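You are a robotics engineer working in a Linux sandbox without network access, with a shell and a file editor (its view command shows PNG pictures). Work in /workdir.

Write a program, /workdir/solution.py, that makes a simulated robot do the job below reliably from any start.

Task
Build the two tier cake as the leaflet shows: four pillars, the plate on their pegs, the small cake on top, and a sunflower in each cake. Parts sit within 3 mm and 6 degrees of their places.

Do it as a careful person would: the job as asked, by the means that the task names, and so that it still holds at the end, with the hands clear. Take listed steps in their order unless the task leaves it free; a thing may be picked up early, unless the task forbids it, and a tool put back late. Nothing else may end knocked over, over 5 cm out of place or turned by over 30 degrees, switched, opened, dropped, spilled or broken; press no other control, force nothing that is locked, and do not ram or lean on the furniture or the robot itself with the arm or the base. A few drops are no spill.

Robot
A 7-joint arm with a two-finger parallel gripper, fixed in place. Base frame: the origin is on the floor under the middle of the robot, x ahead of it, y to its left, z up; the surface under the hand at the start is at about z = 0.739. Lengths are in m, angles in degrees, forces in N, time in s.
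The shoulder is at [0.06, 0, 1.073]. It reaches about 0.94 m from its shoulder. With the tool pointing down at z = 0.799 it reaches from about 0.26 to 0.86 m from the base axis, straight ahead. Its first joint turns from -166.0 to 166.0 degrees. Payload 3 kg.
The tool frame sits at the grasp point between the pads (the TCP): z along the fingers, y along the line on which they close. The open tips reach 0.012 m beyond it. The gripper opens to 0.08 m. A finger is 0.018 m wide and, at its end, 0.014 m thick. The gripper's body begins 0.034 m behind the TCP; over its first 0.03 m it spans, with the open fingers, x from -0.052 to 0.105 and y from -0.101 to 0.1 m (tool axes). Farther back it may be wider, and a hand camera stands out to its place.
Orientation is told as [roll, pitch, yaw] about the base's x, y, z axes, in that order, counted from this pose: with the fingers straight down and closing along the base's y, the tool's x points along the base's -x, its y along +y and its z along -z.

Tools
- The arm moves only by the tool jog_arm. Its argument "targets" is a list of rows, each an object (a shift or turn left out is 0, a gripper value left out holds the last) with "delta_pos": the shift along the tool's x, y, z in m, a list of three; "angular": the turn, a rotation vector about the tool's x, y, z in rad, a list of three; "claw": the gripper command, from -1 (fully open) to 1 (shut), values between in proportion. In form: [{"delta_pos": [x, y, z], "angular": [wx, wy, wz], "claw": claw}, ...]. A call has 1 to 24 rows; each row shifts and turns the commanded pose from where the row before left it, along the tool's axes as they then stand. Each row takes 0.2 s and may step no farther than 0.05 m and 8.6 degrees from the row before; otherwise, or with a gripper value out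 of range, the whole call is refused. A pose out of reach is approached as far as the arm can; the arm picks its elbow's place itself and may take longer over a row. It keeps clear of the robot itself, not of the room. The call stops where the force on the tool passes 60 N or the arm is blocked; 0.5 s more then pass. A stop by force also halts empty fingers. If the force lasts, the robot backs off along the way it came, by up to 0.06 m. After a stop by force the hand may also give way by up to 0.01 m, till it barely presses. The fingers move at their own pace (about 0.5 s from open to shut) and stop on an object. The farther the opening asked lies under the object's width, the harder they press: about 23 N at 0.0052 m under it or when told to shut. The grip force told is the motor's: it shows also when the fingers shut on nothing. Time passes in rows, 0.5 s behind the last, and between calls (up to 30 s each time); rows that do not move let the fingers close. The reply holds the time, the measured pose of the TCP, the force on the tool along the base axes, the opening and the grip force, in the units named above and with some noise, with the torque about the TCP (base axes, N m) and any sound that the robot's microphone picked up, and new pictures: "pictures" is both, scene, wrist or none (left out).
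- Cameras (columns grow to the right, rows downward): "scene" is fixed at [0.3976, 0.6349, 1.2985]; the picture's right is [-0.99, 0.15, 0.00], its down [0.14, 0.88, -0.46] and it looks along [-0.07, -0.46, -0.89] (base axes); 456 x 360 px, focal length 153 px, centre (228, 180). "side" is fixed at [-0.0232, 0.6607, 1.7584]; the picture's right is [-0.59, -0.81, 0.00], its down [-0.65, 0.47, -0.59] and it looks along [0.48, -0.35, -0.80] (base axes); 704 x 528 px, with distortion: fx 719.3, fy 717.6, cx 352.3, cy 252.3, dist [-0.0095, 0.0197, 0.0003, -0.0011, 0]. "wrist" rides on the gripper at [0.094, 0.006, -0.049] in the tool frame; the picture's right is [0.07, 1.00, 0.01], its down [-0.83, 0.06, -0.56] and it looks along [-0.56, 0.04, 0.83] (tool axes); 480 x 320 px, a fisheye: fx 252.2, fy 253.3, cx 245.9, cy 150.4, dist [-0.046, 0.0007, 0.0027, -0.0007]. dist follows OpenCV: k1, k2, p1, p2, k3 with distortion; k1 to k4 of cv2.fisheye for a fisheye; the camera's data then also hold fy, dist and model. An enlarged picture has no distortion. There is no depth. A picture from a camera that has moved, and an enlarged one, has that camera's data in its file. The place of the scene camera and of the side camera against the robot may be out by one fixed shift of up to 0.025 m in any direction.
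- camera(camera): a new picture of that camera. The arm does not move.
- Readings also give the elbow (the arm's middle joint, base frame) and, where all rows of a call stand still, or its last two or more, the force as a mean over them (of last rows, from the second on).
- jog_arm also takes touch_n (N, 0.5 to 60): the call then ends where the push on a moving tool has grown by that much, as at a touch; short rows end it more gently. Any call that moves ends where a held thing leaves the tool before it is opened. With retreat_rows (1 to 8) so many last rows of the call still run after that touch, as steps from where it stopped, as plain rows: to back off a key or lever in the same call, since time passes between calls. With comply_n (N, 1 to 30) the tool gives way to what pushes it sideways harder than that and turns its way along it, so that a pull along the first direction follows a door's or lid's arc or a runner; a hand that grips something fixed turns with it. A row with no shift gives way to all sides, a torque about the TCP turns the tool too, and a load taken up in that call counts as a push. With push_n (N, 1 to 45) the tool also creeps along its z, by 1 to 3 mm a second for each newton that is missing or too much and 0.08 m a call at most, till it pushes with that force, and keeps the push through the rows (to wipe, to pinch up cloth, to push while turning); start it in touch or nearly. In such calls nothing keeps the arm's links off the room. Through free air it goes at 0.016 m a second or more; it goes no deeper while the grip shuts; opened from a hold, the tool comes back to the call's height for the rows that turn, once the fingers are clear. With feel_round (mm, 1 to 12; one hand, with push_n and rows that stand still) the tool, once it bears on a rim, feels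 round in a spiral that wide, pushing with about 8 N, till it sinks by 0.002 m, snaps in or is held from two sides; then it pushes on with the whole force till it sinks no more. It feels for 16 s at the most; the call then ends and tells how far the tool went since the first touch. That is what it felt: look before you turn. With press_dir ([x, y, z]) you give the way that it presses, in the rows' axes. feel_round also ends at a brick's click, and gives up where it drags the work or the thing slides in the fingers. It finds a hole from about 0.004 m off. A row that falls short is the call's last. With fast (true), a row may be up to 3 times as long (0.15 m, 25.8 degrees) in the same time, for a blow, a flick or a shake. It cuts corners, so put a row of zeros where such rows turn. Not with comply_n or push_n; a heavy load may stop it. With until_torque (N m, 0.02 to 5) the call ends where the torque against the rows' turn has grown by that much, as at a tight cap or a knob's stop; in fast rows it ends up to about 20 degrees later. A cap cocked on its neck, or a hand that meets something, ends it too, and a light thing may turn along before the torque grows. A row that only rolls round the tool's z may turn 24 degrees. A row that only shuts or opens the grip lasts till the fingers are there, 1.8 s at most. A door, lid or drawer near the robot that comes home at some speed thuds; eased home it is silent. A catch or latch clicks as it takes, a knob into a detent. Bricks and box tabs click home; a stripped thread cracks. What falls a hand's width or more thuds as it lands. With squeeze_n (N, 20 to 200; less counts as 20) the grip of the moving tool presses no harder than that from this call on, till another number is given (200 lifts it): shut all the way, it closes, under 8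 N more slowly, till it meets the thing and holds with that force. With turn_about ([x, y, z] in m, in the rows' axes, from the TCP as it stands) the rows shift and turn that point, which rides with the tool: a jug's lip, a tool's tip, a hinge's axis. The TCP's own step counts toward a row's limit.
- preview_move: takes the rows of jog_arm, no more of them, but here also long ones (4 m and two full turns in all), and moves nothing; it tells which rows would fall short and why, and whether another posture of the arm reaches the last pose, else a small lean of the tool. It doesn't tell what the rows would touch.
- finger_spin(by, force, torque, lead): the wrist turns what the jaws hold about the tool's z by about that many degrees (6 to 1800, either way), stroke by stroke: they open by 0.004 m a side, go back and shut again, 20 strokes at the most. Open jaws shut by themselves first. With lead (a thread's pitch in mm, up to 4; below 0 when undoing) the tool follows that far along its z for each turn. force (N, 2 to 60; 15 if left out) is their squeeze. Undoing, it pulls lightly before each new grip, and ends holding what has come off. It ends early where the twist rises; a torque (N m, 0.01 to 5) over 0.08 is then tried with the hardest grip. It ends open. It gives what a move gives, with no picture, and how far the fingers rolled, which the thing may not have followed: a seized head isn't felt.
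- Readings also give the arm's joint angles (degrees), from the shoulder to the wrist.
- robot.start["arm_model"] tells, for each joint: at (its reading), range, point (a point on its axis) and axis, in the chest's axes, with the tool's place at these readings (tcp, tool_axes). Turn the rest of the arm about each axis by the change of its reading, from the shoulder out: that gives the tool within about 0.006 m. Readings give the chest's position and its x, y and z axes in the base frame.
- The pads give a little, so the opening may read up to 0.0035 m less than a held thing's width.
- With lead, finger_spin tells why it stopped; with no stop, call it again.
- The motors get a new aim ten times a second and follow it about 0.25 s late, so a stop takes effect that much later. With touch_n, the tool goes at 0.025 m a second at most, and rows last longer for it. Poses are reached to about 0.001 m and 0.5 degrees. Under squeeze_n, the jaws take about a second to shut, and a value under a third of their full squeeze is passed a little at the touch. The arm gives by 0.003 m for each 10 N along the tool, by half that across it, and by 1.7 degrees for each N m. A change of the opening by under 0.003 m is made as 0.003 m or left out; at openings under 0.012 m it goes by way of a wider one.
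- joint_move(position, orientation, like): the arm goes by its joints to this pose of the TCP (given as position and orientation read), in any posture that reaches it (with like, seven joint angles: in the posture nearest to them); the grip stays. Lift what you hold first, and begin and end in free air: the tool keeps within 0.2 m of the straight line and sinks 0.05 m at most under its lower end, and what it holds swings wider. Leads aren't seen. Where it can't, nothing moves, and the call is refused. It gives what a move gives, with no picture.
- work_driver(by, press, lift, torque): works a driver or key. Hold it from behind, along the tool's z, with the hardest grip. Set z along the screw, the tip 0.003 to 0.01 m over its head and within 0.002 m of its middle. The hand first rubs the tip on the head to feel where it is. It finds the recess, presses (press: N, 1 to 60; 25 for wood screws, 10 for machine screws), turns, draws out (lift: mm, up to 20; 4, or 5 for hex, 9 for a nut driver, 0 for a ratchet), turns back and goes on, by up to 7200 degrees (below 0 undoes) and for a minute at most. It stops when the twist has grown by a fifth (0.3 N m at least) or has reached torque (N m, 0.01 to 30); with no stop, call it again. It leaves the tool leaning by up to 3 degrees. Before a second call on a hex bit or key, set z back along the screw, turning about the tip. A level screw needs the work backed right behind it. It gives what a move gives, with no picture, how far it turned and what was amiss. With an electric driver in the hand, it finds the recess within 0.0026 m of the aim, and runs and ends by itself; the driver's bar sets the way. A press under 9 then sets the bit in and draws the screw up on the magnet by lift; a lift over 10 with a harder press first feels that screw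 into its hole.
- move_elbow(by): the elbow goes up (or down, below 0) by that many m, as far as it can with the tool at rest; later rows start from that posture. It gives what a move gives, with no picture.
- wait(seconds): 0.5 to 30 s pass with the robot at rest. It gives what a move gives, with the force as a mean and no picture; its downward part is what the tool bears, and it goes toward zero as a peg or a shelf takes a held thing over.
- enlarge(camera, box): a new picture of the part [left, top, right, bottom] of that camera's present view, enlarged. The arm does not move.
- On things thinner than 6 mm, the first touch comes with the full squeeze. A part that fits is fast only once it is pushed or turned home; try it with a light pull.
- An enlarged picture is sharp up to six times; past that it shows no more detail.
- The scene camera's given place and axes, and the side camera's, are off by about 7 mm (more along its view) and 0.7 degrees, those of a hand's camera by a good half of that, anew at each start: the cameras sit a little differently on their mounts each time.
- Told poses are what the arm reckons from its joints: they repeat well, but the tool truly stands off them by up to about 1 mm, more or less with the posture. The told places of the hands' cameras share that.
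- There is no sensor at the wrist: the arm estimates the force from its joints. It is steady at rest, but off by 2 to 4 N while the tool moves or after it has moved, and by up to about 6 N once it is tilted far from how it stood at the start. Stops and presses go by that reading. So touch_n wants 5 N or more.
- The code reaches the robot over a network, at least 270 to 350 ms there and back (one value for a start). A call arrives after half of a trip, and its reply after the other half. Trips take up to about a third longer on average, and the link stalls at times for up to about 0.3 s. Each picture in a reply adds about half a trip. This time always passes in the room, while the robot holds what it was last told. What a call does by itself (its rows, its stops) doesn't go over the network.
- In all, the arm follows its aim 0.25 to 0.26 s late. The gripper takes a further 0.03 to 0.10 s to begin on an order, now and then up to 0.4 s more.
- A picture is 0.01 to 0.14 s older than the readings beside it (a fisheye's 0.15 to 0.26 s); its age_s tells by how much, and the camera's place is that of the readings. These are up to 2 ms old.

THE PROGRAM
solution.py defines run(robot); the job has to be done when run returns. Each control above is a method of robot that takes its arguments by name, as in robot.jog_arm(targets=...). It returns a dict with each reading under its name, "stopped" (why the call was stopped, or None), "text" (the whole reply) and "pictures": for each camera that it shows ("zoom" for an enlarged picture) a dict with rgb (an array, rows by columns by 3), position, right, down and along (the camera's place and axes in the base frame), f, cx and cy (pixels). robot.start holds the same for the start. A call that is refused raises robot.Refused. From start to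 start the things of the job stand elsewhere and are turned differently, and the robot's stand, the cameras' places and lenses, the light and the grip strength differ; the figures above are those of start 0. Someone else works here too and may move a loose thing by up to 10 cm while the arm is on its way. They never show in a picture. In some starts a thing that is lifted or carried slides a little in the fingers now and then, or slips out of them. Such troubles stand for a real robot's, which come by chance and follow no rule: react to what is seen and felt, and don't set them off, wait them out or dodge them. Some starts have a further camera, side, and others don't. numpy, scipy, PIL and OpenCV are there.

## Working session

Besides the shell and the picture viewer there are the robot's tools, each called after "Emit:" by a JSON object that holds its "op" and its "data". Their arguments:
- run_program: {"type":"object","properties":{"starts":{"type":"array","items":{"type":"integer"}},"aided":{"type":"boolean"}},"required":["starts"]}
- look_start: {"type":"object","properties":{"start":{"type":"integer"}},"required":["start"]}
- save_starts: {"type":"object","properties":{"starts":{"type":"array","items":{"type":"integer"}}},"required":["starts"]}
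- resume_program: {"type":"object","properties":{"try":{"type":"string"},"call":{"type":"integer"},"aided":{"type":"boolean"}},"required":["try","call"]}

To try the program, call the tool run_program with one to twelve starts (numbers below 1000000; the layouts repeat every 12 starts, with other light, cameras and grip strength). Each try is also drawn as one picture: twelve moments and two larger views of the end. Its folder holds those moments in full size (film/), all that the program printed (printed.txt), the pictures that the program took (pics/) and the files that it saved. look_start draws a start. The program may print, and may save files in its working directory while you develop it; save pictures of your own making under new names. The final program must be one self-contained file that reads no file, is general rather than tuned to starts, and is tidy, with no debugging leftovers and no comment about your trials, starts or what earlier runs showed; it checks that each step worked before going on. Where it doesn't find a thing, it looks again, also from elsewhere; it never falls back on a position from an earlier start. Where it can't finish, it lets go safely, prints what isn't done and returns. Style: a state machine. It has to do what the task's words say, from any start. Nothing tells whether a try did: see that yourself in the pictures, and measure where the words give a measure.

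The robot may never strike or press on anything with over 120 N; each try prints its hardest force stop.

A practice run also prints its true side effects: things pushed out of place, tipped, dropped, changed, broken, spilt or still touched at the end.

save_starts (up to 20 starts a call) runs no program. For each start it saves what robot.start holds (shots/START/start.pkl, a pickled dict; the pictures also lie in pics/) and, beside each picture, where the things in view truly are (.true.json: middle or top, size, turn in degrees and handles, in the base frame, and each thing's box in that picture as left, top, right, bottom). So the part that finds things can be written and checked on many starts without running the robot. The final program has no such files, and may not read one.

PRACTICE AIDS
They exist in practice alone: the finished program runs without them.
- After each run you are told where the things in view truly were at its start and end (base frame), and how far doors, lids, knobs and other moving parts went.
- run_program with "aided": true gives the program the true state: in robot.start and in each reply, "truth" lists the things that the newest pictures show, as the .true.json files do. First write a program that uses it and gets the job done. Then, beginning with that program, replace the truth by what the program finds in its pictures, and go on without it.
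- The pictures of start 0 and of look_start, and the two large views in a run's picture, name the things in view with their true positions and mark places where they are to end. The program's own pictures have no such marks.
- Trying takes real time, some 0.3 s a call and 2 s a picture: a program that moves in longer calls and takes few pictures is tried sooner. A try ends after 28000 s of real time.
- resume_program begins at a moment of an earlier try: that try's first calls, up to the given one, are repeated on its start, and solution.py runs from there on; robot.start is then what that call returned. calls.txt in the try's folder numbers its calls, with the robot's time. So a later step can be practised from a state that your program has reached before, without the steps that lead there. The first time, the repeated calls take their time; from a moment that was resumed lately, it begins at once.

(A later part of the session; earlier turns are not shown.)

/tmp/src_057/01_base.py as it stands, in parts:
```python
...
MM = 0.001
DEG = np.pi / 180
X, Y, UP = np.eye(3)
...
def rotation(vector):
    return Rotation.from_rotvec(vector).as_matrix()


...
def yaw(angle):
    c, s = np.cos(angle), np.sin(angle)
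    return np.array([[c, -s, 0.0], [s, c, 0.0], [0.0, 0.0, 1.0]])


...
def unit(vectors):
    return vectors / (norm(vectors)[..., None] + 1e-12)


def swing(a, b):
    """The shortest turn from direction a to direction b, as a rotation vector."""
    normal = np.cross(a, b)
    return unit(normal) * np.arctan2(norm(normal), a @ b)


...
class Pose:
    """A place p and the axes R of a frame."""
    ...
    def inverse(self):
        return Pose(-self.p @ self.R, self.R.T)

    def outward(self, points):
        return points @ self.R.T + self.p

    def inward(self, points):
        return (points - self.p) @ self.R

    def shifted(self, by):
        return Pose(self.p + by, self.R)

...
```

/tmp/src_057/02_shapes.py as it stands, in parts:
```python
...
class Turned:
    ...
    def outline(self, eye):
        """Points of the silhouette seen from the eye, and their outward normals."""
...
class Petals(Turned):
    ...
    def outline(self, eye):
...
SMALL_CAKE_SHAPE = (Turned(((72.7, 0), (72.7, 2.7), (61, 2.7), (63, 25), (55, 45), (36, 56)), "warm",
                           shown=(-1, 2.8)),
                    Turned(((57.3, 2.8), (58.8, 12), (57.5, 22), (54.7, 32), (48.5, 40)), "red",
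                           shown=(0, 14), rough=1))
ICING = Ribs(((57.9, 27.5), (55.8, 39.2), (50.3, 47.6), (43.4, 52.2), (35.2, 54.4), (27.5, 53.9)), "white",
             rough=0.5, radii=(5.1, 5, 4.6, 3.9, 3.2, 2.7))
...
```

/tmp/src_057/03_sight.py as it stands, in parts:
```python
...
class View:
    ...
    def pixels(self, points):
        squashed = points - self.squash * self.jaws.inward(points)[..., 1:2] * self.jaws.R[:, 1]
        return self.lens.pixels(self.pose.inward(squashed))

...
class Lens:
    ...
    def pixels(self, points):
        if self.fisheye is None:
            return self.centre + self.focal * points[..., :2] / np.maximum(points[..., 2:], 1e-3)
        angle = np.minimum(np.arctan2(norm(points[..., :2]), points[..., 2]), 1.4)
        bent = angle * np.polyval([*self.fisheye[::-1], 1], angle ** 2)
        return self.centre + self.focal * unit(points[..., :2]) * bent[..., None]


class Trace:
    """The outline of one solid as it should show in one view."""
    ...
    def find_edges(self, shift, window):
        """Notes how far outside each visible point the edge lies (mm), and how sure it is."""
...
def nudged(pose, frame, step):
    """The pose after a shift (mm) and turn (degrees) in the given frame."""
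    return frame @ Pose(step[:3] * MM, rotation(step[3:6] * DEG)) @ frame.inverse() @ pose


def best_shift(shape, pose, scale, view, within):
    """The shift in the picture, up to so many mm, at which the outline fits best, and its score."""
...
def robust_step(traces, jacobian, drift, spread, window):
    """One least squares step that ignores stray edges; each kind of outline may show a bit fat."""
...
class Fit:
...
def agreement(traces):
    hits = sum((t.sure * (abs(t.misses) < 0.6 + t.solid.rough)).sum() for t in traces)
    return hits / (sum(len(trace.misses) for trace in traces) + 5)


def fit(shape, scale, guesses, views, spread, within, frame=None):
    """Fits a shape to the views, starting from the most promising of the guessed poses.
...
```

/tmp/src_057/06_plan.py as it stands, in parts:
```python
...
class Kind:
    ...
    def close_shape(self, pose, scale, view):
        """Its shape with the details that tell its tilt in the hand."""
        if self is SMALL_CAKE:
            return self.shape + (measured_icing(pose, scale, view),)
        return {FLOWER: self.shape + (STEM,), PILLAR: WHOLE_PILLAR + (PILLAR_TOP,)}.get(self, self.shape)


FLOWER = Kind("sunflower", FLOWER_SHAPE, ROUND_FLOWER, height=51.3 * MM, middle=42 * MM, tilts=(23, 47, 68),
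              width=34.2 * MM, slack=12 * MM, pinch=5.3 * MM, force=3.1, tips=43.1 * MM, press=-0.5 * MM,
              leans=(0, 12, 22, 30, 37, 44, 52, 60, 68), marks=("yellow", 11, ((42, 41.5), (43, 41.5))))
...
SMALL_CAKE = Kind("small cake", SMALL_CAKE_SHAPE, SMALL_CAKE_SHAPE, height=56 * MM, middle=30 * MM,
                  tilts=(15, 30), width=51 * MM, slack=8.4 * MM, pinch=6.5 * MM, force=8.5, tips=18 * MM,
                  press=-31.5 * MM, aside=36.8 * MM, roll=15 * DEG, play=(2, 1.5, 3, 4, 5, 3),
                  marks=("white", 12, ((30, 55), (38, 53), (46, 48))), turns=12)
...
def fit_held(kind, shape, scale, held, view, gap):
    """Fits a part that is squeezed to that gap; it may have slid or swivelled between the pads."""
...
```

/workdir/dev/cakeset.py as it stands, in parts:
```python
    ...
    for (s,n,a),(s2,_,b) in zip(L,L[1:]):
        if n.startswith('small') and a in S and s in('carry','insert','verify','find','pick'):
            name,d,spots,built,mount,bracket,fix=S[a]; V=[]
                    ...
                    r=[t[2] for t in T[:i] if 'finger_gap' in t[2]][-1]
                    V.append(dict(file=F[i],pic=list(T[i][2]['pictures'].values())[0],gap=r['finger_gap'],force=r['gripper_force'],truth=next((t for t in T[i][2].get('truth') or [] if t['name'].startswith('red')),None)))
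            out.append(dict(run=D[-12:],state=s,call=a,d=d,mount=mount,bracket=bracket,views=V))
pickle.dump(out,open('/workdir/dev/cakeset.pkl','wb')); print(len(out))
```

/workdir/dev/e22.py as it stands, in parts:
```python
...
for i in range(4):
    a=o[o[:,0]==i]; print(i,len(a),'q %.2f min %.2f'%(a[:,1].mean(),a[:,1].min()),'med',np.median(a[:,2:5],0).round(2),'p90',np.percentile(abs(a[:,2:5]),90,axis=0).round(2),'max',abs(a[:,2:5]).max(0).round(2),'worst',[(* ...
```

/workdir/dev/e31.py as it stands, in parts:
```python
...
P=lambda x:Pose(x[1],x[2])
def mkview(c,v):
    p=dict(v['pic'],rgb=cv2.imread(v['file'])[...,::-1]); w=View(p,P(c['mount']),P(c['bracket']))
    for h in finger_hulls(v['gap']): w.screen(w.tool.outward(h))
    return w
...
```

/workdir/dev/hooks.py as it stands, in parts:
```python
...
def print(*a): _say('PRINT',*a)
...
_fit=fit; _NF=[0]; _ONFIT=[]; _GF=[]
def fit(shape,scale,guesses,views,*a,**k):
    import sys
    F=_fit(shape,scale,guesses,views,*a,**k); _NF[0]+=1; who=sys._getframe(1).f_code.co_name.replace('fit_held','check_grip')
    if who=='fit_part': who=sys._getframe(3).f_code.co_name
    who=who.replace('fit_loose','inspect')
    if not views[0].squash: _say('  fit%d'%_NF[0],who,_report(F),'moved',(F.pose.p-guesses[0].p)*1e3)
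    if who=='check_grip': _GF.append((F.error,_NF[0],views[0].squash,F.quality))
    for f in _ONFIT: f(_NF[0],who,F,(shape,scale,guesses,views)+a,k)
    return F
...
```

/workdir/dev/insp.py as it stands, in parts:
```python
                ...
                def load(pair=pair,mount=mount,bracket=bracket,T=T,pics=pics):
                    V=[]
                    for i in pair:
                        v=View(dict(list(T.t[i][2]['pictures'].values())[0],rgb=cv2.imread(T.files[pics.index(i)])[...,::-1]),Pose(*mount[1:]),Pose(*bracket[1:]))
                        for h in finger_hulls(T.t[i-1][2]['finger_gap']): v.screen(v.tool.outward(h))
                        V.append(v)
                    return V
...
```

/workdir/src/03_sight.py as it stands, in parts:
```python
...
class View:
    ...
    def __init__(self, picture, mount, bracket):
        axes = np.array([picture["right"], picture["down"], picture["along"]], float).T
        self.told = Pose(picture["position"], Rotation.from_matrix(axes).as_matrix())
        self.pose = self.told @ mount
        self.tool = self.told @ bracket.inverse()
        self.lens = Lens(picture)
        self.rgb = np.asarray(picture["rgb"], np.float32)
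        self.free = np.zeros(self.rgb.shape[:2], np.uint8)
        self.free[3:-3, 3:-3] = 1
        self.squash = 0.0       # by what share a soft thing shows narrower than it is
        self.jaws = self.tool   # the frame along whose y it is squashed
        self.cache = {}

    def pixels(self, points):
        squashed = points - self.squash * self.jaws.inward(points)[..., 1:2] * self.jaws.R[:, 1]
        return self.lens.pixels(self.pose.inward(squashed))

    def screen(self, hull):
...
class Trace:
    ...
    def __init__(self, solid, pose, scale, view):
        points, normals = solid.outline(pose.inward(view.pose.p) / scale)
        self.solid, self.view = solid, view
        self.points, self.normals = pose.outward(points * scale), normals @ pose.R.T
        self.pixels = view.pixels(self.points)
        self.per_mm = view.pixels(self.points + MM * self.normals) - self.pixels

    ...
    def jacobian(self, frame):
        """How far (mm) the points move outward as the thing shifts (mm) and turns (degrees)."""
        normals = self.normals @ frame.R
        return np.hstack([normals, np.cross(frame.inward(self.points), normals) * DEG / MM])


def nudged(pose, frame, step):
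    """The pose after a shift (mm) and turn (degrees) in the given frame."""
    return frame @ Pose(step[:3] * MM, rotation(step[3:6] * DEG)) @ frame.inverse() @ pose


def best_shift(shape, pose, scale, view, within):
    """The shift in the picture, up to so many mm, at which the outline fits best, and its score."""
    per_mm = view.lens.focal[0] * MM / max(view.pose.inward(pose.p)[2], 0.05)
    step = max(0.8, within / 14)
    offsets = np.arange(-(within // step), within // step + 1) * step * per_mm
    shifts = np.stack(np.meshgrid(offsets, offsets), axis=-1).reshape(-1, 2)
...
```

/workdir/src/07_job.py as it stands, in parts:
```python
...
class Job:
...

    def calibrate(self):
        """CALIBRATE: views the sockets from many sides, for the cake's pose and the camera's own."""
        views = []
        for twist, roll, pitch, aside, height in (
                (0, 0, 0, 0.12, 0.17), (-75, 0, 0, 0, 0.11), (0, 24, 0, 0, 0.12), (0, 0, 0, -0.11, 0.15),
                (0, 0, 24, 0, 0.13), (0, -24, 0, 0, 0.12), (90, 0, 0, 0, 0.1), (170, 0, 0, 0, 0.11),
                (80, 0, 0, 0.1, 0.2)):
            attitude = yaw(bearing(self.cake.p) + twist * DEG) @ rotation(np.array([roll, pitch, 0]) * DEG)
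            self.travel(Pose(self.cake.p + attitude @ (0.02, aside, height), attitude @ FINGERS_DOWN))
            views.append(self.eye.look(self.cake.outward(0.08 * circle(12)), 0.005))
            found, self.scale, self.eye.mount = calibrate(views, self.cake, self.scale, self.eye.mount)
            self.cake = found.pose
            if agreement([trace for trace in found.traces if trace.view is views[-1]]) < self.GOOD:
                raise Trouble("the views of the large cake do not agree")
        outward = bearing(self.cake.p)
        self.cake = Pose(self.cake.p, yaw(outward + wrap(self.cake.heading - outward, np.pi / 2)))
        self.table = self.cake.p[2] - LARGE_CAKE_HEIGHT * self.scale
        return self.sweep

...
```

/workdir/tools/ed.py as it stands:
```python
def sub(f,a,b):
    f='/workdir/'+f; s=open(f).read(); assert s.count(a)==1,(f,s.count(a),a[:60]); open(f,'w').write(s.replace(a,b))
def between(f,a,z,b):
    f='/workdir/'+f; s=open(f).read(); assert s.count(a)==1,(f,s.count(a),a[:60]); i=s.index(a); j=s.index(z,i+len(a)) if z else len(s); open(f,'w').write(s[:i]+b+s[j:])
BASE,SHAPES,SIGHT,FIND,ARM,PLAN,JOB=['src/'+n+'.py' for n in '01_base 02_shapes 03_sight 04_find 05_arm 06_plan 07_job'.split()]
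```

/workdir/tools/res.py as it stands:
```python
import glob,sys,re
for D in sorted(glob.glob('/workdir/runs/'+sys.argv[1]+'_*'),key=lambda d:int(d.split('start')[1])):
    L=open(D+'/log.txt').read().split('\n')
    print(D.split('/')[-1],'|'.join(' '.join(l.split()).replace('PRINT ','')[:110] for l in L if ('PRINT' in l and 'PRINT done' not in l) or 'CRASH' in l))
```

```bash
cd /workdir && python - <<'E'
exec(open('tools/ed.py').read())
sub(SIGHT,'''        self.squash = 0.0       # by what share a soft thing shows narrower than it is
        self.jaws = self.tool   # the frame along whose y it is squashed
''','')
sub(SIGHT,'''        squashed = points - self.squash * self.jaws.inward(points)[..., 1:2] * self.jaws.R[:, 1]
        return self.lens.pixels(self.pose.inward(squashed))
''','''        return self.lens.pixels(self.pose.inward(points))
''')
sub(SIGHT,'solid.outline(pose.inward(view.pose.p) / scale)','solid.outline(np.linalg.solve(pose.R, view.pose.p - pose.p) / scale)')
sub(SIGHT,'''        return np.hstack([normals, np.cross(frame.inward(self.points), normals) * DEG / MM])

''','''        return np.hstack([normals, np.cross(frame.inward(self.points), normals) * DEG / MM])

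    def squash_jacobian(self, centre, squash):
        """How far (mm) the points move outward as the squash changes."""
        arms = (centre - self.points) / MM
        return arms * (self.normals @ squash)[:, None] + self.normals * (arms @ squash)[:, None]


def squashed(pose, centre, squash):
    """The frame of a soft thing that is narrowed along the vector squash, by its length squared."""
    return Pose(centre, np.eye(3) - np.outer(squash, squash)) @ pose.shifted(-centre)

''')
between(SIGHT,'def fit(shape','def calibrate','''def fit(shape, scale, guesses, views, spread, within, frame=None, squash=np.zeros(3)):
    """Fits a shape to the views, starting from the most promising of the guessed poses.

    spread: how far the pose may lie off the guess (mm and degrees), in the axes of frame.
    within: how far (mm) to search for the outline in each view.
    squash: a guess at how a soft thing is narrowed about the origin of frame.
    Of several views each may slip a little, since the arm does not know its pose exactly.
    """
    pivot = frame or Pose(guesses[0].p)
    starts = [(guess, [best_shift(shape, squashed(guess, pivot.p, squash), scale, view, within) for view in views])
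              for guess in guesses]
    starts.sort(key=lambda start: -sum(score for _, score in start[1]))
    spread = np.r_[spread, SQ, np.full(3 * len(views), 0.6 if len(views) > 1 else 0.01)]
    fits = []
    for pose, found in starts[:3]:
        shifts, drift = [shift for shift, _ in found], np.zeros(len(spread))
        pivot = frame or Pose(pose.p)
        for window in (2.5, 2.0, 1.5, 1.0, 0.8, None):
            soft = pivot.p, squash + drift[6:9]
            traces = [Trace(solid, squashed(pose, *soft).shifted(slip * MM), scale, view).find_edges(shift, window or 2.0)
                      for view, shift, slip in zip(views, shifts, drift[9:].reshape(-1, 3)) for solid in shape]
            if window:
                jacobian = np.vstack([np.c_[t.jacobian(pivot), t.squash_jacobian(*soft),
                                            np.kron([t.view is v for v in views], t.normals)] for t in traces])
                step = robust_step(traces, jacobian, drift, spread, window)
                pose, drift, shifts = nudged(pose, pivot, step), drift + step, np.zeros((len(views), 2))
        fits.append(Fit(pose, agreement(traces), traces)); fits[-1].squash = soft[1]
    return max(fits, key=lambda one: one.quality)


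SQ = [0.03] * 3
''')
E
cat > dev/e32.py <<'E'
exec(open('/workdir/dev/e31.py').read())
H=[];seen=set()
for c in C:
    if c['state']=='carry' and c['run'] not in seen and c['views'] and c['views'][0]['force']>1: seen.add(c['run']); H.append((c,mkview(c,c['views'][0])))
def one(c,w,angs,play,extra=0.02):
    v=c['views'][0]; S=c['d']['scale']; held=P(c['d']['held']); shape=SMALL_CAKE_SHAPE+(replace(ICING,angles=c['d']['_ang']),)
    pads=w.tool@Pose(8*MM*UP); sight=pads@Pose(R=rotation(swing(X,unit(pads.inward(w.pose.p)))))
    sh=max(0.01,1-(v['gap']+.13e-3*v['force'])/(51e-3*S)+extra)
    F=min([fit(shape,S,[w.tool@held],[w],play,7,sight,w.tool.R@yaw(a*DEG)@Y*sh**.5) for a in angs],key=lambda f:f.error)
    t=v['truth']; e=(F.pose.outward(.028*S*UP)-t['centre'])@w.tool.R*1e3; s=F.squash@w.tool.R
    return np.r_[F.quality,F.error,F.pose.tilt/DEG,t['tilt'],e,sh-extra,s@s,np.arctan2(s[0],s[1])/DEG,np.arctan2(s[2],s[1])/DEG*np.sign(held.p[1])]
def go(angs,play,sq,show=0):
    SQ[:]=sq; R=np.array([one(c,w,angs,play) for c,w in H])
    if show:
        for (c,w),r in zip(H,R): print(c['run'][-3:],r)
    print(angs,play,sq,'q %.2f min %.2f'%(R[:,0].mean(),R[:,0].min()),'tilt err %.1f max %.1f'%(abs(R[:,2]-R[:,3]).mean(),abs(R[:,2]-R[:,3]).max()),'pos mean',R[:,4:7].mean(0),'sd',R[:,4:7].std(0))
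if sys.argv[0].endswith('e32.py'): go((-20,0,20),(2,1.5,3,4,5,3),[.03]*3,1)
E
time python dev/e32.py
```

```text
t73 [  0.88   0.3    6.86   7.     0.61  -0.29  -0.65   0.1    0.08 -10.83 -15.46]
t74 [ 0.96  0.16  2.24  2.   -0.67 -0.83  0.58  0.09  0.12  1.6   4.06]
t78 [ 0.88  0.26  2.23  1.   -0.48  0.55 -2.03  0.1   0.13 14.82  1.61]
t80 [ 0.89  0.3   7.64  7.    0.35  0.29 -0.91  0.17  0.13  3.86  3.39]
t81 [  0.89   0.33   2.9    2.    -0.91   0.04   1.46   0.15   0.23 -17.4    8.2 ]
t83 [0.81 0.32 1.36 1.   0.45 3.32 1.97 0.07 0.09 9.33 6.44]
t84 [ 0.87  0.25  6.97  6.    0.59  2.23  1.59  0.08  0.12 14.76  2.4 ]
t85 [  0.9    0.31   1.37   1.    -0.28  -0.52  -0.21   0.1    0.15 -13.21  -3.64]
t86 [ 0.8   0.28  6.74  3.    1.73 -0.06 -3.91  0.08  0.1  -1.94 -2.74]
t87 [  0.92   0.3    1.14   0.     0.37   0.04   0.41   0.07   0.14 -10.94   7.4 ]
t88 [ 0.92  0.24  0.69  0.   -0.61  0.98 -0.24  0.02  0.08  6.27 -4.39]
t89 [  0.63   0.41  12.61   6.     4.35  -1.68  -6.02   0.22   0.21 -10.23  -4.15]
t90 [ 0.89  0.26  2.45  2.    0.56 -0.51 -1.47  0.14  0.16  9.04 -3.08]
t91 [ 0.93  0.27  4.03  0.    0.89 -0.14 -3.14  0.08  0.09 11.93 -4.06]
t92 [ 0.87  0.31  3.63  1.    0.31  0.05 -1.81  0.07  0.11 12.3  10.59]
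t93 [ 0.89  0.3   2.01  2.    0.43  1.91  1.03  0.15  0.19 -1.79 -4.78]
t94 [ 0.9   0.31  4.7   3.   -0.57  0.26  0.34  0.13  0.18  7.45  6.97]
t95 [ 0.87  0.26  2.68  3.   -0.39  0.57 -1.16  0.06  0.11 -3.86  0.92]
t96 [  0.91   0.29   0.43   0.     1.33  -0.97  -0.48   0.09   0.13 -15.44  -0.18]
t98 [ 0.96  0.22  0.69  0.   -0.59 -0.36 -0.5   0.05  0.1  11.35  3.14]
t99 [  0.92   0.26   2.22   1.    -0.79  -0.23  -1.     0.05   0.12 -11.68   2.74]
100 [ 0.92  0.22  1.96  1.   -0.73  0.01 -0.89  0.11  0.18 17.14  1.21]
101 [ 0.93  0.23  1.01  1.   -1.39 -1.2   1.08  0.14  0.16 -7.13 13.22]
102 [ 0.87  0.27  3.2   2.   -0.07  0.26 -0.78  0.15  0.18 12.53 -0.39]
103 [ 0.88  0.29  4.97  1.    2.61  0.48 -2.5   0.07  0.08 10.5  -4.63]
104 [ 0.83  0.3   3.33  2.    0.35  0.87 -1.24  0.1   0.13  1.28  3.96]
105 [ 0.86  0.31  0.52  2.   -0.53  3.03  2.39  0.14  0.16 -4.73  6.2 ]
106 [ 0.89  0.26  1.56  0.    0.08  1.78  0.87  0.04  0.09 18.24  0.3 ]
107 [ 0.86  0.28  2.61  2.   -0.05 -0.06 -0.37  0.14  0.18  5.64  2.05]
108 [ 0.9   0.27  1.53  1.    0.   -0.44 -1.28  0.09  0.12 -5.99  0.29]
109 [ 0.92  0.26  2.91  2.   -0.16 -0.33 -1.07  0.1   0.14 -2.88 -1.54]
110 [ 0.93  0.23  2.91  3.   -0.39 -2.12 -0.05  0.14  0.17  6.82  2.51]
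111 [ 0.9   0.28 10.14  9.    0.04  0.38 -1.58  0.04  0.11 -2.78  5.91]
112 [ 0.87  0.31  3.78  2.   -0.54 -0.21 -2.32  0.18  0.23 11.61  2.84]
113 [ 0.91  0.22  1.16  1.   -0.73 -0.1   2.05  0.16  0.16 -5.97  9.56]
114 [ 0.91  0.3   1.49  1.   -0.28  0.61 -0.26  0.06  0.12 -4.9   4.68]
115 [ 0.83  0.3   4.54  1.    1.99  0.05 -2.86  0.13  0.13 13.45  3.43]
116 [ 0.96  0.29  1.64  0.   -0.73 -1.85 -0.81  0.14  0.2  20.71 13.82]
117 [ 0.9   0.27  7.17  6.   -0.5   0.75 -1.75  0.15  0.16 -1.35 -4.95]
118 [ 0.94  0.25  6.72  6.    0.21  2.48  0.81  0.1   0.14 14.    0.44]
119 [ 0.87  0.24  6.71  6.   -0.04  1.5  -1.35  0.16  0.16 -2.71 -2.45]
120 [ 0.86  0.29  2.94  1.    1.05 -0.27 -2.32  0.09  0.12 -7.6  -1.43]
121 [  0.77   0.39   2.98   1.    -0.79   1.2   -1.09   0.15   0.2  -19.44   8.98]
122 [ 0.95  0.23  0.65  1.    0.56 -0.76 -1.17  0.11  0.18 10.97  7.42]
123 [ 0.86  0.28  3.91  2.    0.61  1.16 -3.07  0.15  0.19 -5.48  5.91]
(-20, 0, 20) (2, 1.5, 3, 4, 5, 3) [0.03, 0.03, 0.03] q 0.88 min 0.63 tilt err 1.3 max 6.6 pos mean [ 0.16  0.26 -0.79] sd [1.02 1.15 1.64]
real	0m6.071s
user	0m5.855s
sys	0m0.416s
```

```bash
cd /workdir && cat > dev/e33.py <<'E'
exec(open('/workdir/dev/e32.py').read())
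H=[h for h in H if not h[0]['run'].endswith('t89')]
for angs,play,sq in [((0,),(2,1.5,3,4,5,3),[.03]*3),((-15,15),(2,1.5,3,4,5,3),[.03]*3),((-20,0,20),(2,1.5,3,4,5,3),[.03]*3),((-20,0,20),(2,1.5,3,4,5,3),[.08]*3),((-20,0,20),(2,1.5,3,4,5,3),[.015]*3),
  ((-20,0,20),(1,.5,1.5,2,2,1.5),[.03]*3),((-20,0,20),(.5,.3,1,1,1,1),[.03]*3),((-20,0,20),(.3,.15,.5,.5,.5,.5),[.03]*3),((-20,0,20),(.15,.15,.3,.3,.3,.3),[.03]*3)]:
    go(angs,play,sq)
E
time python dev/e33.py
```

```text
(0,) (2, 1.5, 3, 4, 5, 3) [0.03, 0.03, 0.03] q 0.88 min 0.71 tilt err 1.3 max 4.8 pos mean [-0.08  0.19 -0.7 ] sd [0.82 1.07 1.39]
(-15, 15) (2, 1.5, 3, 4, 5, 3) [0.03, 0.03, 0.03] q 0.88 min 0.65 tilt err 1.2 max 4.5 pos mean [ 0.1   0.4  -0.77] sd [0.9  1.24 1.58]
(-20, 0, 20) (2, 1.5, 3, 4, 5, 3) [0.03, 0.03, 0.03] q 0.89 min 0.77 tilt err 1.2 max 4.0 pos mean [ 0.07  0.31 -0.67] sd [0.81 1.13 1.45]
(-20, 0, 20) (2, 1.5, 3, 4, 5, 3) [0.08, 0.08, 0.08] q 0.89 min 0.69 tilt err 1.1 max 4.4 pos mean [-0.02  0.24 -0.67] sd [0.81 0.99 1.33]
(-20, 0, 20) (2, 1.5, 3, 4, 5, 3) [0.015, 0.015, 0.015] q 0.87 min 0.51 tilt err 1.2 max 4.2 pos mean [ 0.02  0.2  -0.39] sd [0.9  1.3  1.47]
(-20, 0, 20) (1, 0.5, 1.5, 2, 2, 1.5) [0.03, 0.03, 0.03] q 0.89 min 0.69 tilt err 0.7 max 2.1 pos mean [-0.15  0.04 -0.21] sd [0.64 0.81 0.93]
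(-20, 0, 20) (0.5, 0.3, 1, 1, 1, 1) [0.03, 0.03, 0.03] q 0.87 min 0.71 tilt err 0.7 max 4.8 pos mean [-0.42 -0.12  0.45] sd [0.62 0.76 0.74]
(-20, 0, 20) (0.3, 0.15, 0.5, 0.5, 0.5, 0.5) [0.03, 0.03, 0.03] q 0.83 min 0.43 tilt err 1.4 max 7.8 pos mean [-0.39 -0.22  0.97] sd [0.79 0.77 0.76]
(-20, 0, 20) (0.15, 0.15, 0.3, 0.3, 0.3, 0.3) [0.03, 0.03, 0.03] q 0.78 min 0.38 tilt err 1.7 max 8.4 pos mean [-0.27 -0.21  1.05] sd [0.86 0.77 0.64]
real	0m38.209s
user	0m38.067s
sys	0m0.340s
```

```bash
cd /workdir && sed -i "s/if n.startswith('small') and a in S/if n.startswith(KIND[0]) and a in S/; s/truth=next((t for t in T\[i\]\[2\].get('truth') or \[\] if t\['name'\].startswith('red')),None)/truth=min((t for t in T[i][2].get('truth') or [] if t['name'].startswith(KIND[1])),default=None,key=lambda t:np.linalg.norm(np.array(t['centre'])-r['position']))/; s#'/workdir/dev/cakeset.pkl'#'/workdir/dev/%sset.pkl'%KIND[2]#; s/^out=\[\]/out=[]; KIND={'c':('small','red','cake'),'f':('sunfl','sunfl','flower')}[sys.argv.pop(1)]/" dev/cakeset.py && python dev/cakeset.py f 040 050 056 057 && python - <<'E'
exec(open('/workdir/tools/ed.py').read())
between(PLAN,'def fit_held','def strain','''def fit_held(kind, shape, scale, held, view, gap):
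    """Fits a part that is squeezed to that gap; it may have slid or swivelled between the pads."""
    pads = view.tool @ Pose(8 * MM * UP)
    sight = pads @ Pose(R=rotation(swing(X, unit(pads.inward(view.pose.p)))))
    squash = max(0.01, EXTRA - gap / (kind.width * scale)) ** 0.5 * Y
    squashes = [pads.R @ yaw(skew * DEG) @ squash for skew in SKEWS] if kind.soft else [np.zeros(3)]
    fits = []
    for moves in ([(0, 0)], product(SLIDES, range(-30, 31, 5))):
        guesses = [nudged(view.tool @ held, pads, np.r_[0, 0, 0, swivel * Y]).shifted(-slide * MM * UP)
                   for slide, swivel in moves]
        fits += [fit(shape, scale, guesses, [view], kind.play, 7, sight, squash) for squash in squashes]
        found = min(fits, key=lambda one: one.error)
        if found.quality > ENOUGH:
            break
    unmoved = found if kind.soft else fit(shape, scale, [view.tool @ held], [view], [0.1] * 6, 0, sight)
    return unmoved if unmoved.error < found.error + 0.02 else found


EXTRA, SKEWS, SLIDES, ENOUGH = 1.03, (-20, 0, 20), (0,), 0.7
''')
E
cat > dev/e34.py <<'E'
exec(open('/workdir/dev/e31.py').read())
def chains(C,kind):
    out=[];cur=None
    for c in C:
        if c['state']=='pick': cur=[]; out.append(cur)
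        if c['state'] in('carry','insert') and cur is not None and c['run'][-3:] not in('t89',) and not c['d'].get('_over'):
            for k,v in enumerate(c['views']):
                if c['state']=='carry' and k==1 or v['force']<.9 or not v['truth']: continue
                if c['run'].endswith('121') and c['call']>500 and kind is SMALL_CAKE: continue
                cur.append((c,v))
    return [o for o in out if o]
def go(CH,kind,show=0,**kw):
    play=kw.pop('play',kind.play); globals().update(kw); K=replace(kind,play=play); R=[]; t0=time.time()
    for ch in CH:
        c=ch[0][0]; S=c['d']['scale']; held=P(c['d']['held']); o=''
        shape=SMALL_CAKE_SHAPE+(replace(ICING,angles=c['d']['_ang']),) if kind is SMALL_CAKE else FLOWER.close_shape(0,0,0)
        for n,(c,v) in enumerate(ch[:3]):
            w=mkview(c,v); F=fit_held(K,shape,S,held,w,v['gap']+.13e-3*v['force']); held=w.tool.inverse()@F.pose
            t=v['truth']; e=(F.pose.outward((.028 if kind is SMALL_CAKE else .0256)*S*UP)-t['centre'])@w.tool.R*1e3
            R.append(np.r_[F.quality,F.pose.tilt/DEG-t['tilt'],e,n]); o+='  %2.0f/%-2d(%+.0f %+.0f %+.0f)q%.2f'%(F.pose.tilt/DEG,t['tilt'],*e,F.quality)
        if show and (max(abs(r[1:5]).max() for r in R[-len(ch[:3]):])>show): print(c['run'][-3:],o)
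    R=np.array(R); L=R[R[:,5]==2]
    print(play,kw,'q %.2f min %.2f'%(R[:,0].mean(),R[:,0].min()),'tilt err %.1f max %.1f'%(abs(L[:,1]).mean(),abs(L[:,1]).max()),'mean',L[:,2:5].mean(0),'sd',L[:,2:5].std(0),'max',abs(L[:,2:5]).max(0),'%.2fs'%((time.time()-t0)/len(R)),flush=True)
if sys.argv[0].endswith('e34.py'):
    CH=chains(C,SMALL_CAKE); T=(1,.5,1.5,2,2,1.5)
    go(CH,SMALL_CAKE,SQ=[.05]*3)
    go(CH,SMALL_CAKE,3.5,play=T)
    go(CH,SMALL_CAKE,3.5,play=T,SLIDES=(0,4,8),ENOUGH=.8)
    go(CH,SMALL_CAKE,3.5,play=(.6,.4,1.5,1.2,1.2,1),SLIDES=(0,4,8),ENOUGH=.8)
E
time python dev/e34.py
```

```text
527
(2, 1.5, 3, 4, 5, 3) {'SQ': [0.05, 0.05, 0.05]} q 0.90 min 0.73 tilt err 1.4 max 5.8 mean [ 0.19  0.18 -0.99] sd [1.   1.   1.82] max [3.42 2.52 6.51] 0.13s
t86    3/3 (+1 -1 -1)q0.83   2/3 (+3 -0 -4)q0.81   1/5 (+2 +0 -5)q0.80
t91    3/0 (+0 -0 -2)q0.92   1/4 (+0 +0 -2)q0.92   1/5 (+1 -1 -3)q0.92
t95    2/3 (-1 -0 -0)q0.88   6/8 (+2 +0 -4)q0.84   1/2 (-0 +1 -3)q0.89
103    3/1 (+1 +1 +0)q0.87   2/6 (+2 -0 -2)q0.88   1/7 (+2 +0 -3)q0.89
(1, 0.5, 1.5, 2, 2, 1.5) {} q 0.89 min 0.73 tilt err 1.4 max 5.8 mean [ 0.11  0.12 -0.89] sd [0.81 0.92 1.5 ] max [2.3  1.89 5.16] 0.14s
t86    3/3 (+1 -1 -1)q0.83   2/3 (+3 -0 -4)q0.81   5/5 (-0 +0 -1)q0.85
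t91    3/0 (+0 -0 -2)q0.92   1/4 (+0 +0 -2)q0.92   1/5 (+1 -1 -3)q0.92
103    3/1 (+1 +1 +0)q0.87   2/6 (+2 -0 -2)q0.88   1/7 (+2 +0 -3)q0.89
(1, 0.5, 1.5, 2, 2, 1.5) {'SLIDES': (0, 4, 8), 'ENOUGH': 0.8} q 0.90 min 0.78 tilt err 1.3 max 5.8 mean [-0.    0.17 -0.77] sd [0.78 0.93 1.33] max [2.3  1.89 3.06] 0.17s
t91    1/0 (+0 +0 -1)q0.92   2/4 (-0 +0 -1)q0.93   1/5 (+1 -0 -2)q0.92
103    2/1 (+1 +1 +1)q0.87   3/6 (+1 +0 -1)q0.88   3/7 (+1 +1 -1)q0.89
(0.6, 0.4, 1.5, 1.2, 1.2, 1) {'SLIDES': (0, 4, 8), 'ENOUGH': 0.8} q 0.89 min 0.81 tilt err 1.1 max 3.8 mean [-0.12  0.08 -0.48] sd [0.76 0.92 1.21] max [2.23 1.94 3.14] 0.17s
real	1m19.527s
user	1m19.141s
sys	0m0.552s
```

```bash
cd /workdir && cat > dev/e35.py <<'E'
exec(open('/workdir/dev/e34.py').read())
CH=chains(pickle.load(open('/workdir/dev/flowerset.pkl','rb')),FLOWER); print(len(CH))
if sys.argv[1]=='old':
    for f in ('03_sight','06_plan'): exec(open(f'/tmp/src_057/{f}.py').read())
    go(CH,FLOWER,3.5)
else:
    go(CH,FLOWER,3.5,SQ=[.05]*3,SLIDES=(0,4,8),ENOUGH=.8)
    go(CH,FLOWER,3.5,SKEWS=(0,),EXTRA=1.015)
E
python dev/e35.py old > /tmp/o1 & python dev/e35.py new; wait; cat /tmp/o1
```

```text
93
t73   16/0 (+5 -1 -2)q0.76   0/15(+5 -0 -2)q0.77   1/14(+5 -1 -2)q0.73
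t85    2/0 (+1 +0 -1)q0.72  12/2 (+6 -1 -4)q0.82  12/2 (+6 -1 -4)q0.80
105   43/48(-2 -0 +0)q0.62   3/3 (-2 +0 -1)q0.67   1/5 (-2 +0 -1)q0.66
(0.01, 1.5, 1.5, 2, 3, 2) {'SQ': [0.05, 0.05, 0.05], 'SLIDES': (0, 4, 8), 'ENOUGH': 0.8} q 0.90 min 0.62 tilt err 0.8 max 13.3 mean [ 0.44 -0.06 -0.42] sd [1.17 0.48 0.76] max [6.18 1.19 3.81] 0.16s
t73   16/0 (+5 -1 -2)q0.76   0/15(+5 -0 -2)q0.77   1/14(+5 -1 -2)q0.73
105   48/48(-2 -1 +0)q0.57   0/3 (-3 -1 +0)q0.65   1/5 (-4 -1 +0)q0.63
(0.01, 1.5, 1.5, 2, 3, 2) {'SKEWS': (0,), 'EXTRA': 1.015} q 0.90 min 0.57 tilt err 0.7 max 13.3 mean [ 0.35 -0.05 -0.38] sd [1.07 0.49 0.68] max [5.25 1.2  2.37] 0.07s
93
t73   16/0 (+5 -0 -2)q0.73   1/15(+5 +0 -2)q0.74   1/14(+5 -0 -2)q0.70
105   46/48(-1 -1 -2)q0.55   2/3 (-1 -0 -1)q0.69   0/5 (-2 -1 -1)q0.65
108    4/0 (+3 -1 -1)q0.89   1/3 (+2 +0 -1)q0.92   1/2 (+2 -0 -1)q0.94
(0.01, 1.5, 1.5, 2, 3, 2) {} q 0.90 min 0.55 tilt err 0.8 max 13.4 mean [ 0.39 -0.02 -0.41] sd [0.99 0.48 0.68] max [5.2  1.34 2.36] 0.20s
```

```bash
cd /workdir && cat > dev/e36.py <<'E'
exec(open('/workdir/dev/e34.py').read())
CH=chains(C,SMALL_CAKE); T=(.6,.4,1.5,1.2,1.2,1)
if sys.argv[1]=='a':
    go(CH,SMALL_CAKE,4.5,play=T,SQ=[.05]*3,SLIDES=(0,4,8),ENOUGH=.8,SKEWS=(0,),EXTRA=1.02)
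    go(CH,SMALL_CAKE,4.5,play=T,SQ=[.1]*3)
else:
    go(CH,SMALL_CAKE,4.5,play=T,SQ=[.05]*3,SLIDES=(0,4,8),ENOUGH=.8,SKEWS=(-15,15),EXTRA=1.02)
    go(CH,SMALL_CAKE,4.5,play=T,SQ=[.05]*3,SLIDES=(0,),ENOUGH=.8,SKEWS=(-20,0,20),EXTRA=1.02)
E
python dev/e36.py a > /tmp/o1 & python dev/e36.py b; wait; cat /tmp/o1; grep -m2 'held .*fit' runs/040_start73/log.txt | cut -c1-200; grep  'held .*fit' runs/040_start73/log.txt | tail -4| cut -c1-200; python tools/res.py 040 | grep t73
```

```text
(0.6, 0.4, 1.5, 1.2, 1.2, 1) {'SQ': [0.05, 0.05, 0.05], 'SLIDES': (0, 4, 8), 'ENOUGH': 0.8, 'SKEWS': (-15, 15), 'EXTRA': 1.02} q 0.89 min 0.79 tilt err 1.1 max 3.8 mean [-0.08 -0.01 -0.49] sd [0.67 0.88 1.12] max [1.43 1.82 3.12] 0.10s
t95    1/3 (-1 -1 +1)q0.86   6/8 (+3 -1 -6)q0.77   2/2 (+1 +1 -4)q0.85
112    8/2 (-2 -0 +1)q0.83   2/4 (-2 -0 +1)q0.81   4/4 (-1 +0 +1)q0.84
(0.6, 0.4, 1.5, 1.2, 1.2, 1) {'SQ': [0.05, 0.05, 0.05], 'SLIDES': (0,), 'ENOUGH': 0.8, 'SKEWS': (-20, 0, 20), 'EXTRA': 1.02} q 0.89 min 0.77 tilt err 1.1 max 3.8 mean [-0.05 -0.   -0.53] sd [0.7  0.89 1.26] max [1.48 1.97 4.41] 0.13s
t93    2/2 (-1 +0 +3)q0.78   2/3 (-2 +0 +5)q0.75   1/4 (-1 +1 +4)q0.78
112    8/2 (-3 +1 +3)q0.78   2/4 (-2 +0 +2)q0.83   3/4 (-2 +0 +1)q0.80
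121    6/1 (-3 +1 +6)q0.72  10/4 (-3 +1 +3)q0.75  14/14(-2 +0 +0)q0.80
(0.6, 0.4, 1.5, 1.2, 1.2, 1) {'SQ': [0.05, 0.05, 0.05], 'SLIDES': (0, 4, 8), 'ENOUGH': 0.8, 'SKEWS': (0,), 'EXTRA': 1.02} q 0.89 min 0.72 tilt err 1.1 max 3.9 mean [-0.2  -0.01 -0.32] sd [0.78 0.88 1.36] max [2.16 2.01 3.81] 0.08s
t93    2/2 (-1 -0 +3)q0.74   2/3 (-2 -0 +5)q0.76   1/4 (-2 +0 +5)q0.77
112    8/2 (-3 +1 +3)q0.67   2/4 (-1 +0 +0)q0.85   4/4 (-1 +0 -0)q0.81
121    6/1 (-3 +1 +6)q0.73  10/4 (-3 +1 +3)q0.77  11/14(-3 +1 +2)q0.81
(0.6, 0.4, 1.5, 1.2, 1.2, 1) {'SQ': [0.1, 0.1, 0.1]} q 0.89 min 0.67 tilt err 1.2 max 3.7 mean [-0.24  0.02 -0.26] sd [0.88 0.92 1.53] max [2.67 2.02 5.28] 0.09s
 175.8   held [ 8.17 -1.22 53.04] axis [-8.61  2.  ] tcp in part [ 0.64 -0.24 54.78] err 0.16 fit7 sq 0.140 q 0.93 1/6
 188.6   held [ 6.95  0.58 53.22] axis [-7.09 -0.59] tcp in part [ 0.18  0.26 54.78] err 0.15 fit15 sq 0.138 q 0.93 2/6
 923.7   held [ 0.21 -0.57 53.8 ] axis [-0.09  0.89] tcp in part [ 0.25 -0.17 54.91] err 0.19 fit175 sq 0.139 q 0.93 3/6
 931.1   held [-0.21 -0.55 53.77] axis [0.41 0.89] tcp in part [ 0.3  -0.16 54.88] err 0.20 fit182 sq 0.137 q 0.92 3/6
 935.5   held [ 0.58 -0.54 53.89] axis [-0.47  0.94] tcp in part [ 0.29 -0.23 55.01] err 0.18 fit188 sq 0.139 q 0.90 3/6
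 946.3   held [ 1.49 -0.52 53.95] axis [-1.55  0.86] tcp in part [ 0.18 -0.25 55.08] err 0.21 fit193 sq 0.125 q 0.92 2/6
040_start73 808.1 verify: the sunflower does not sit in its place|963.5 the cake is built
```

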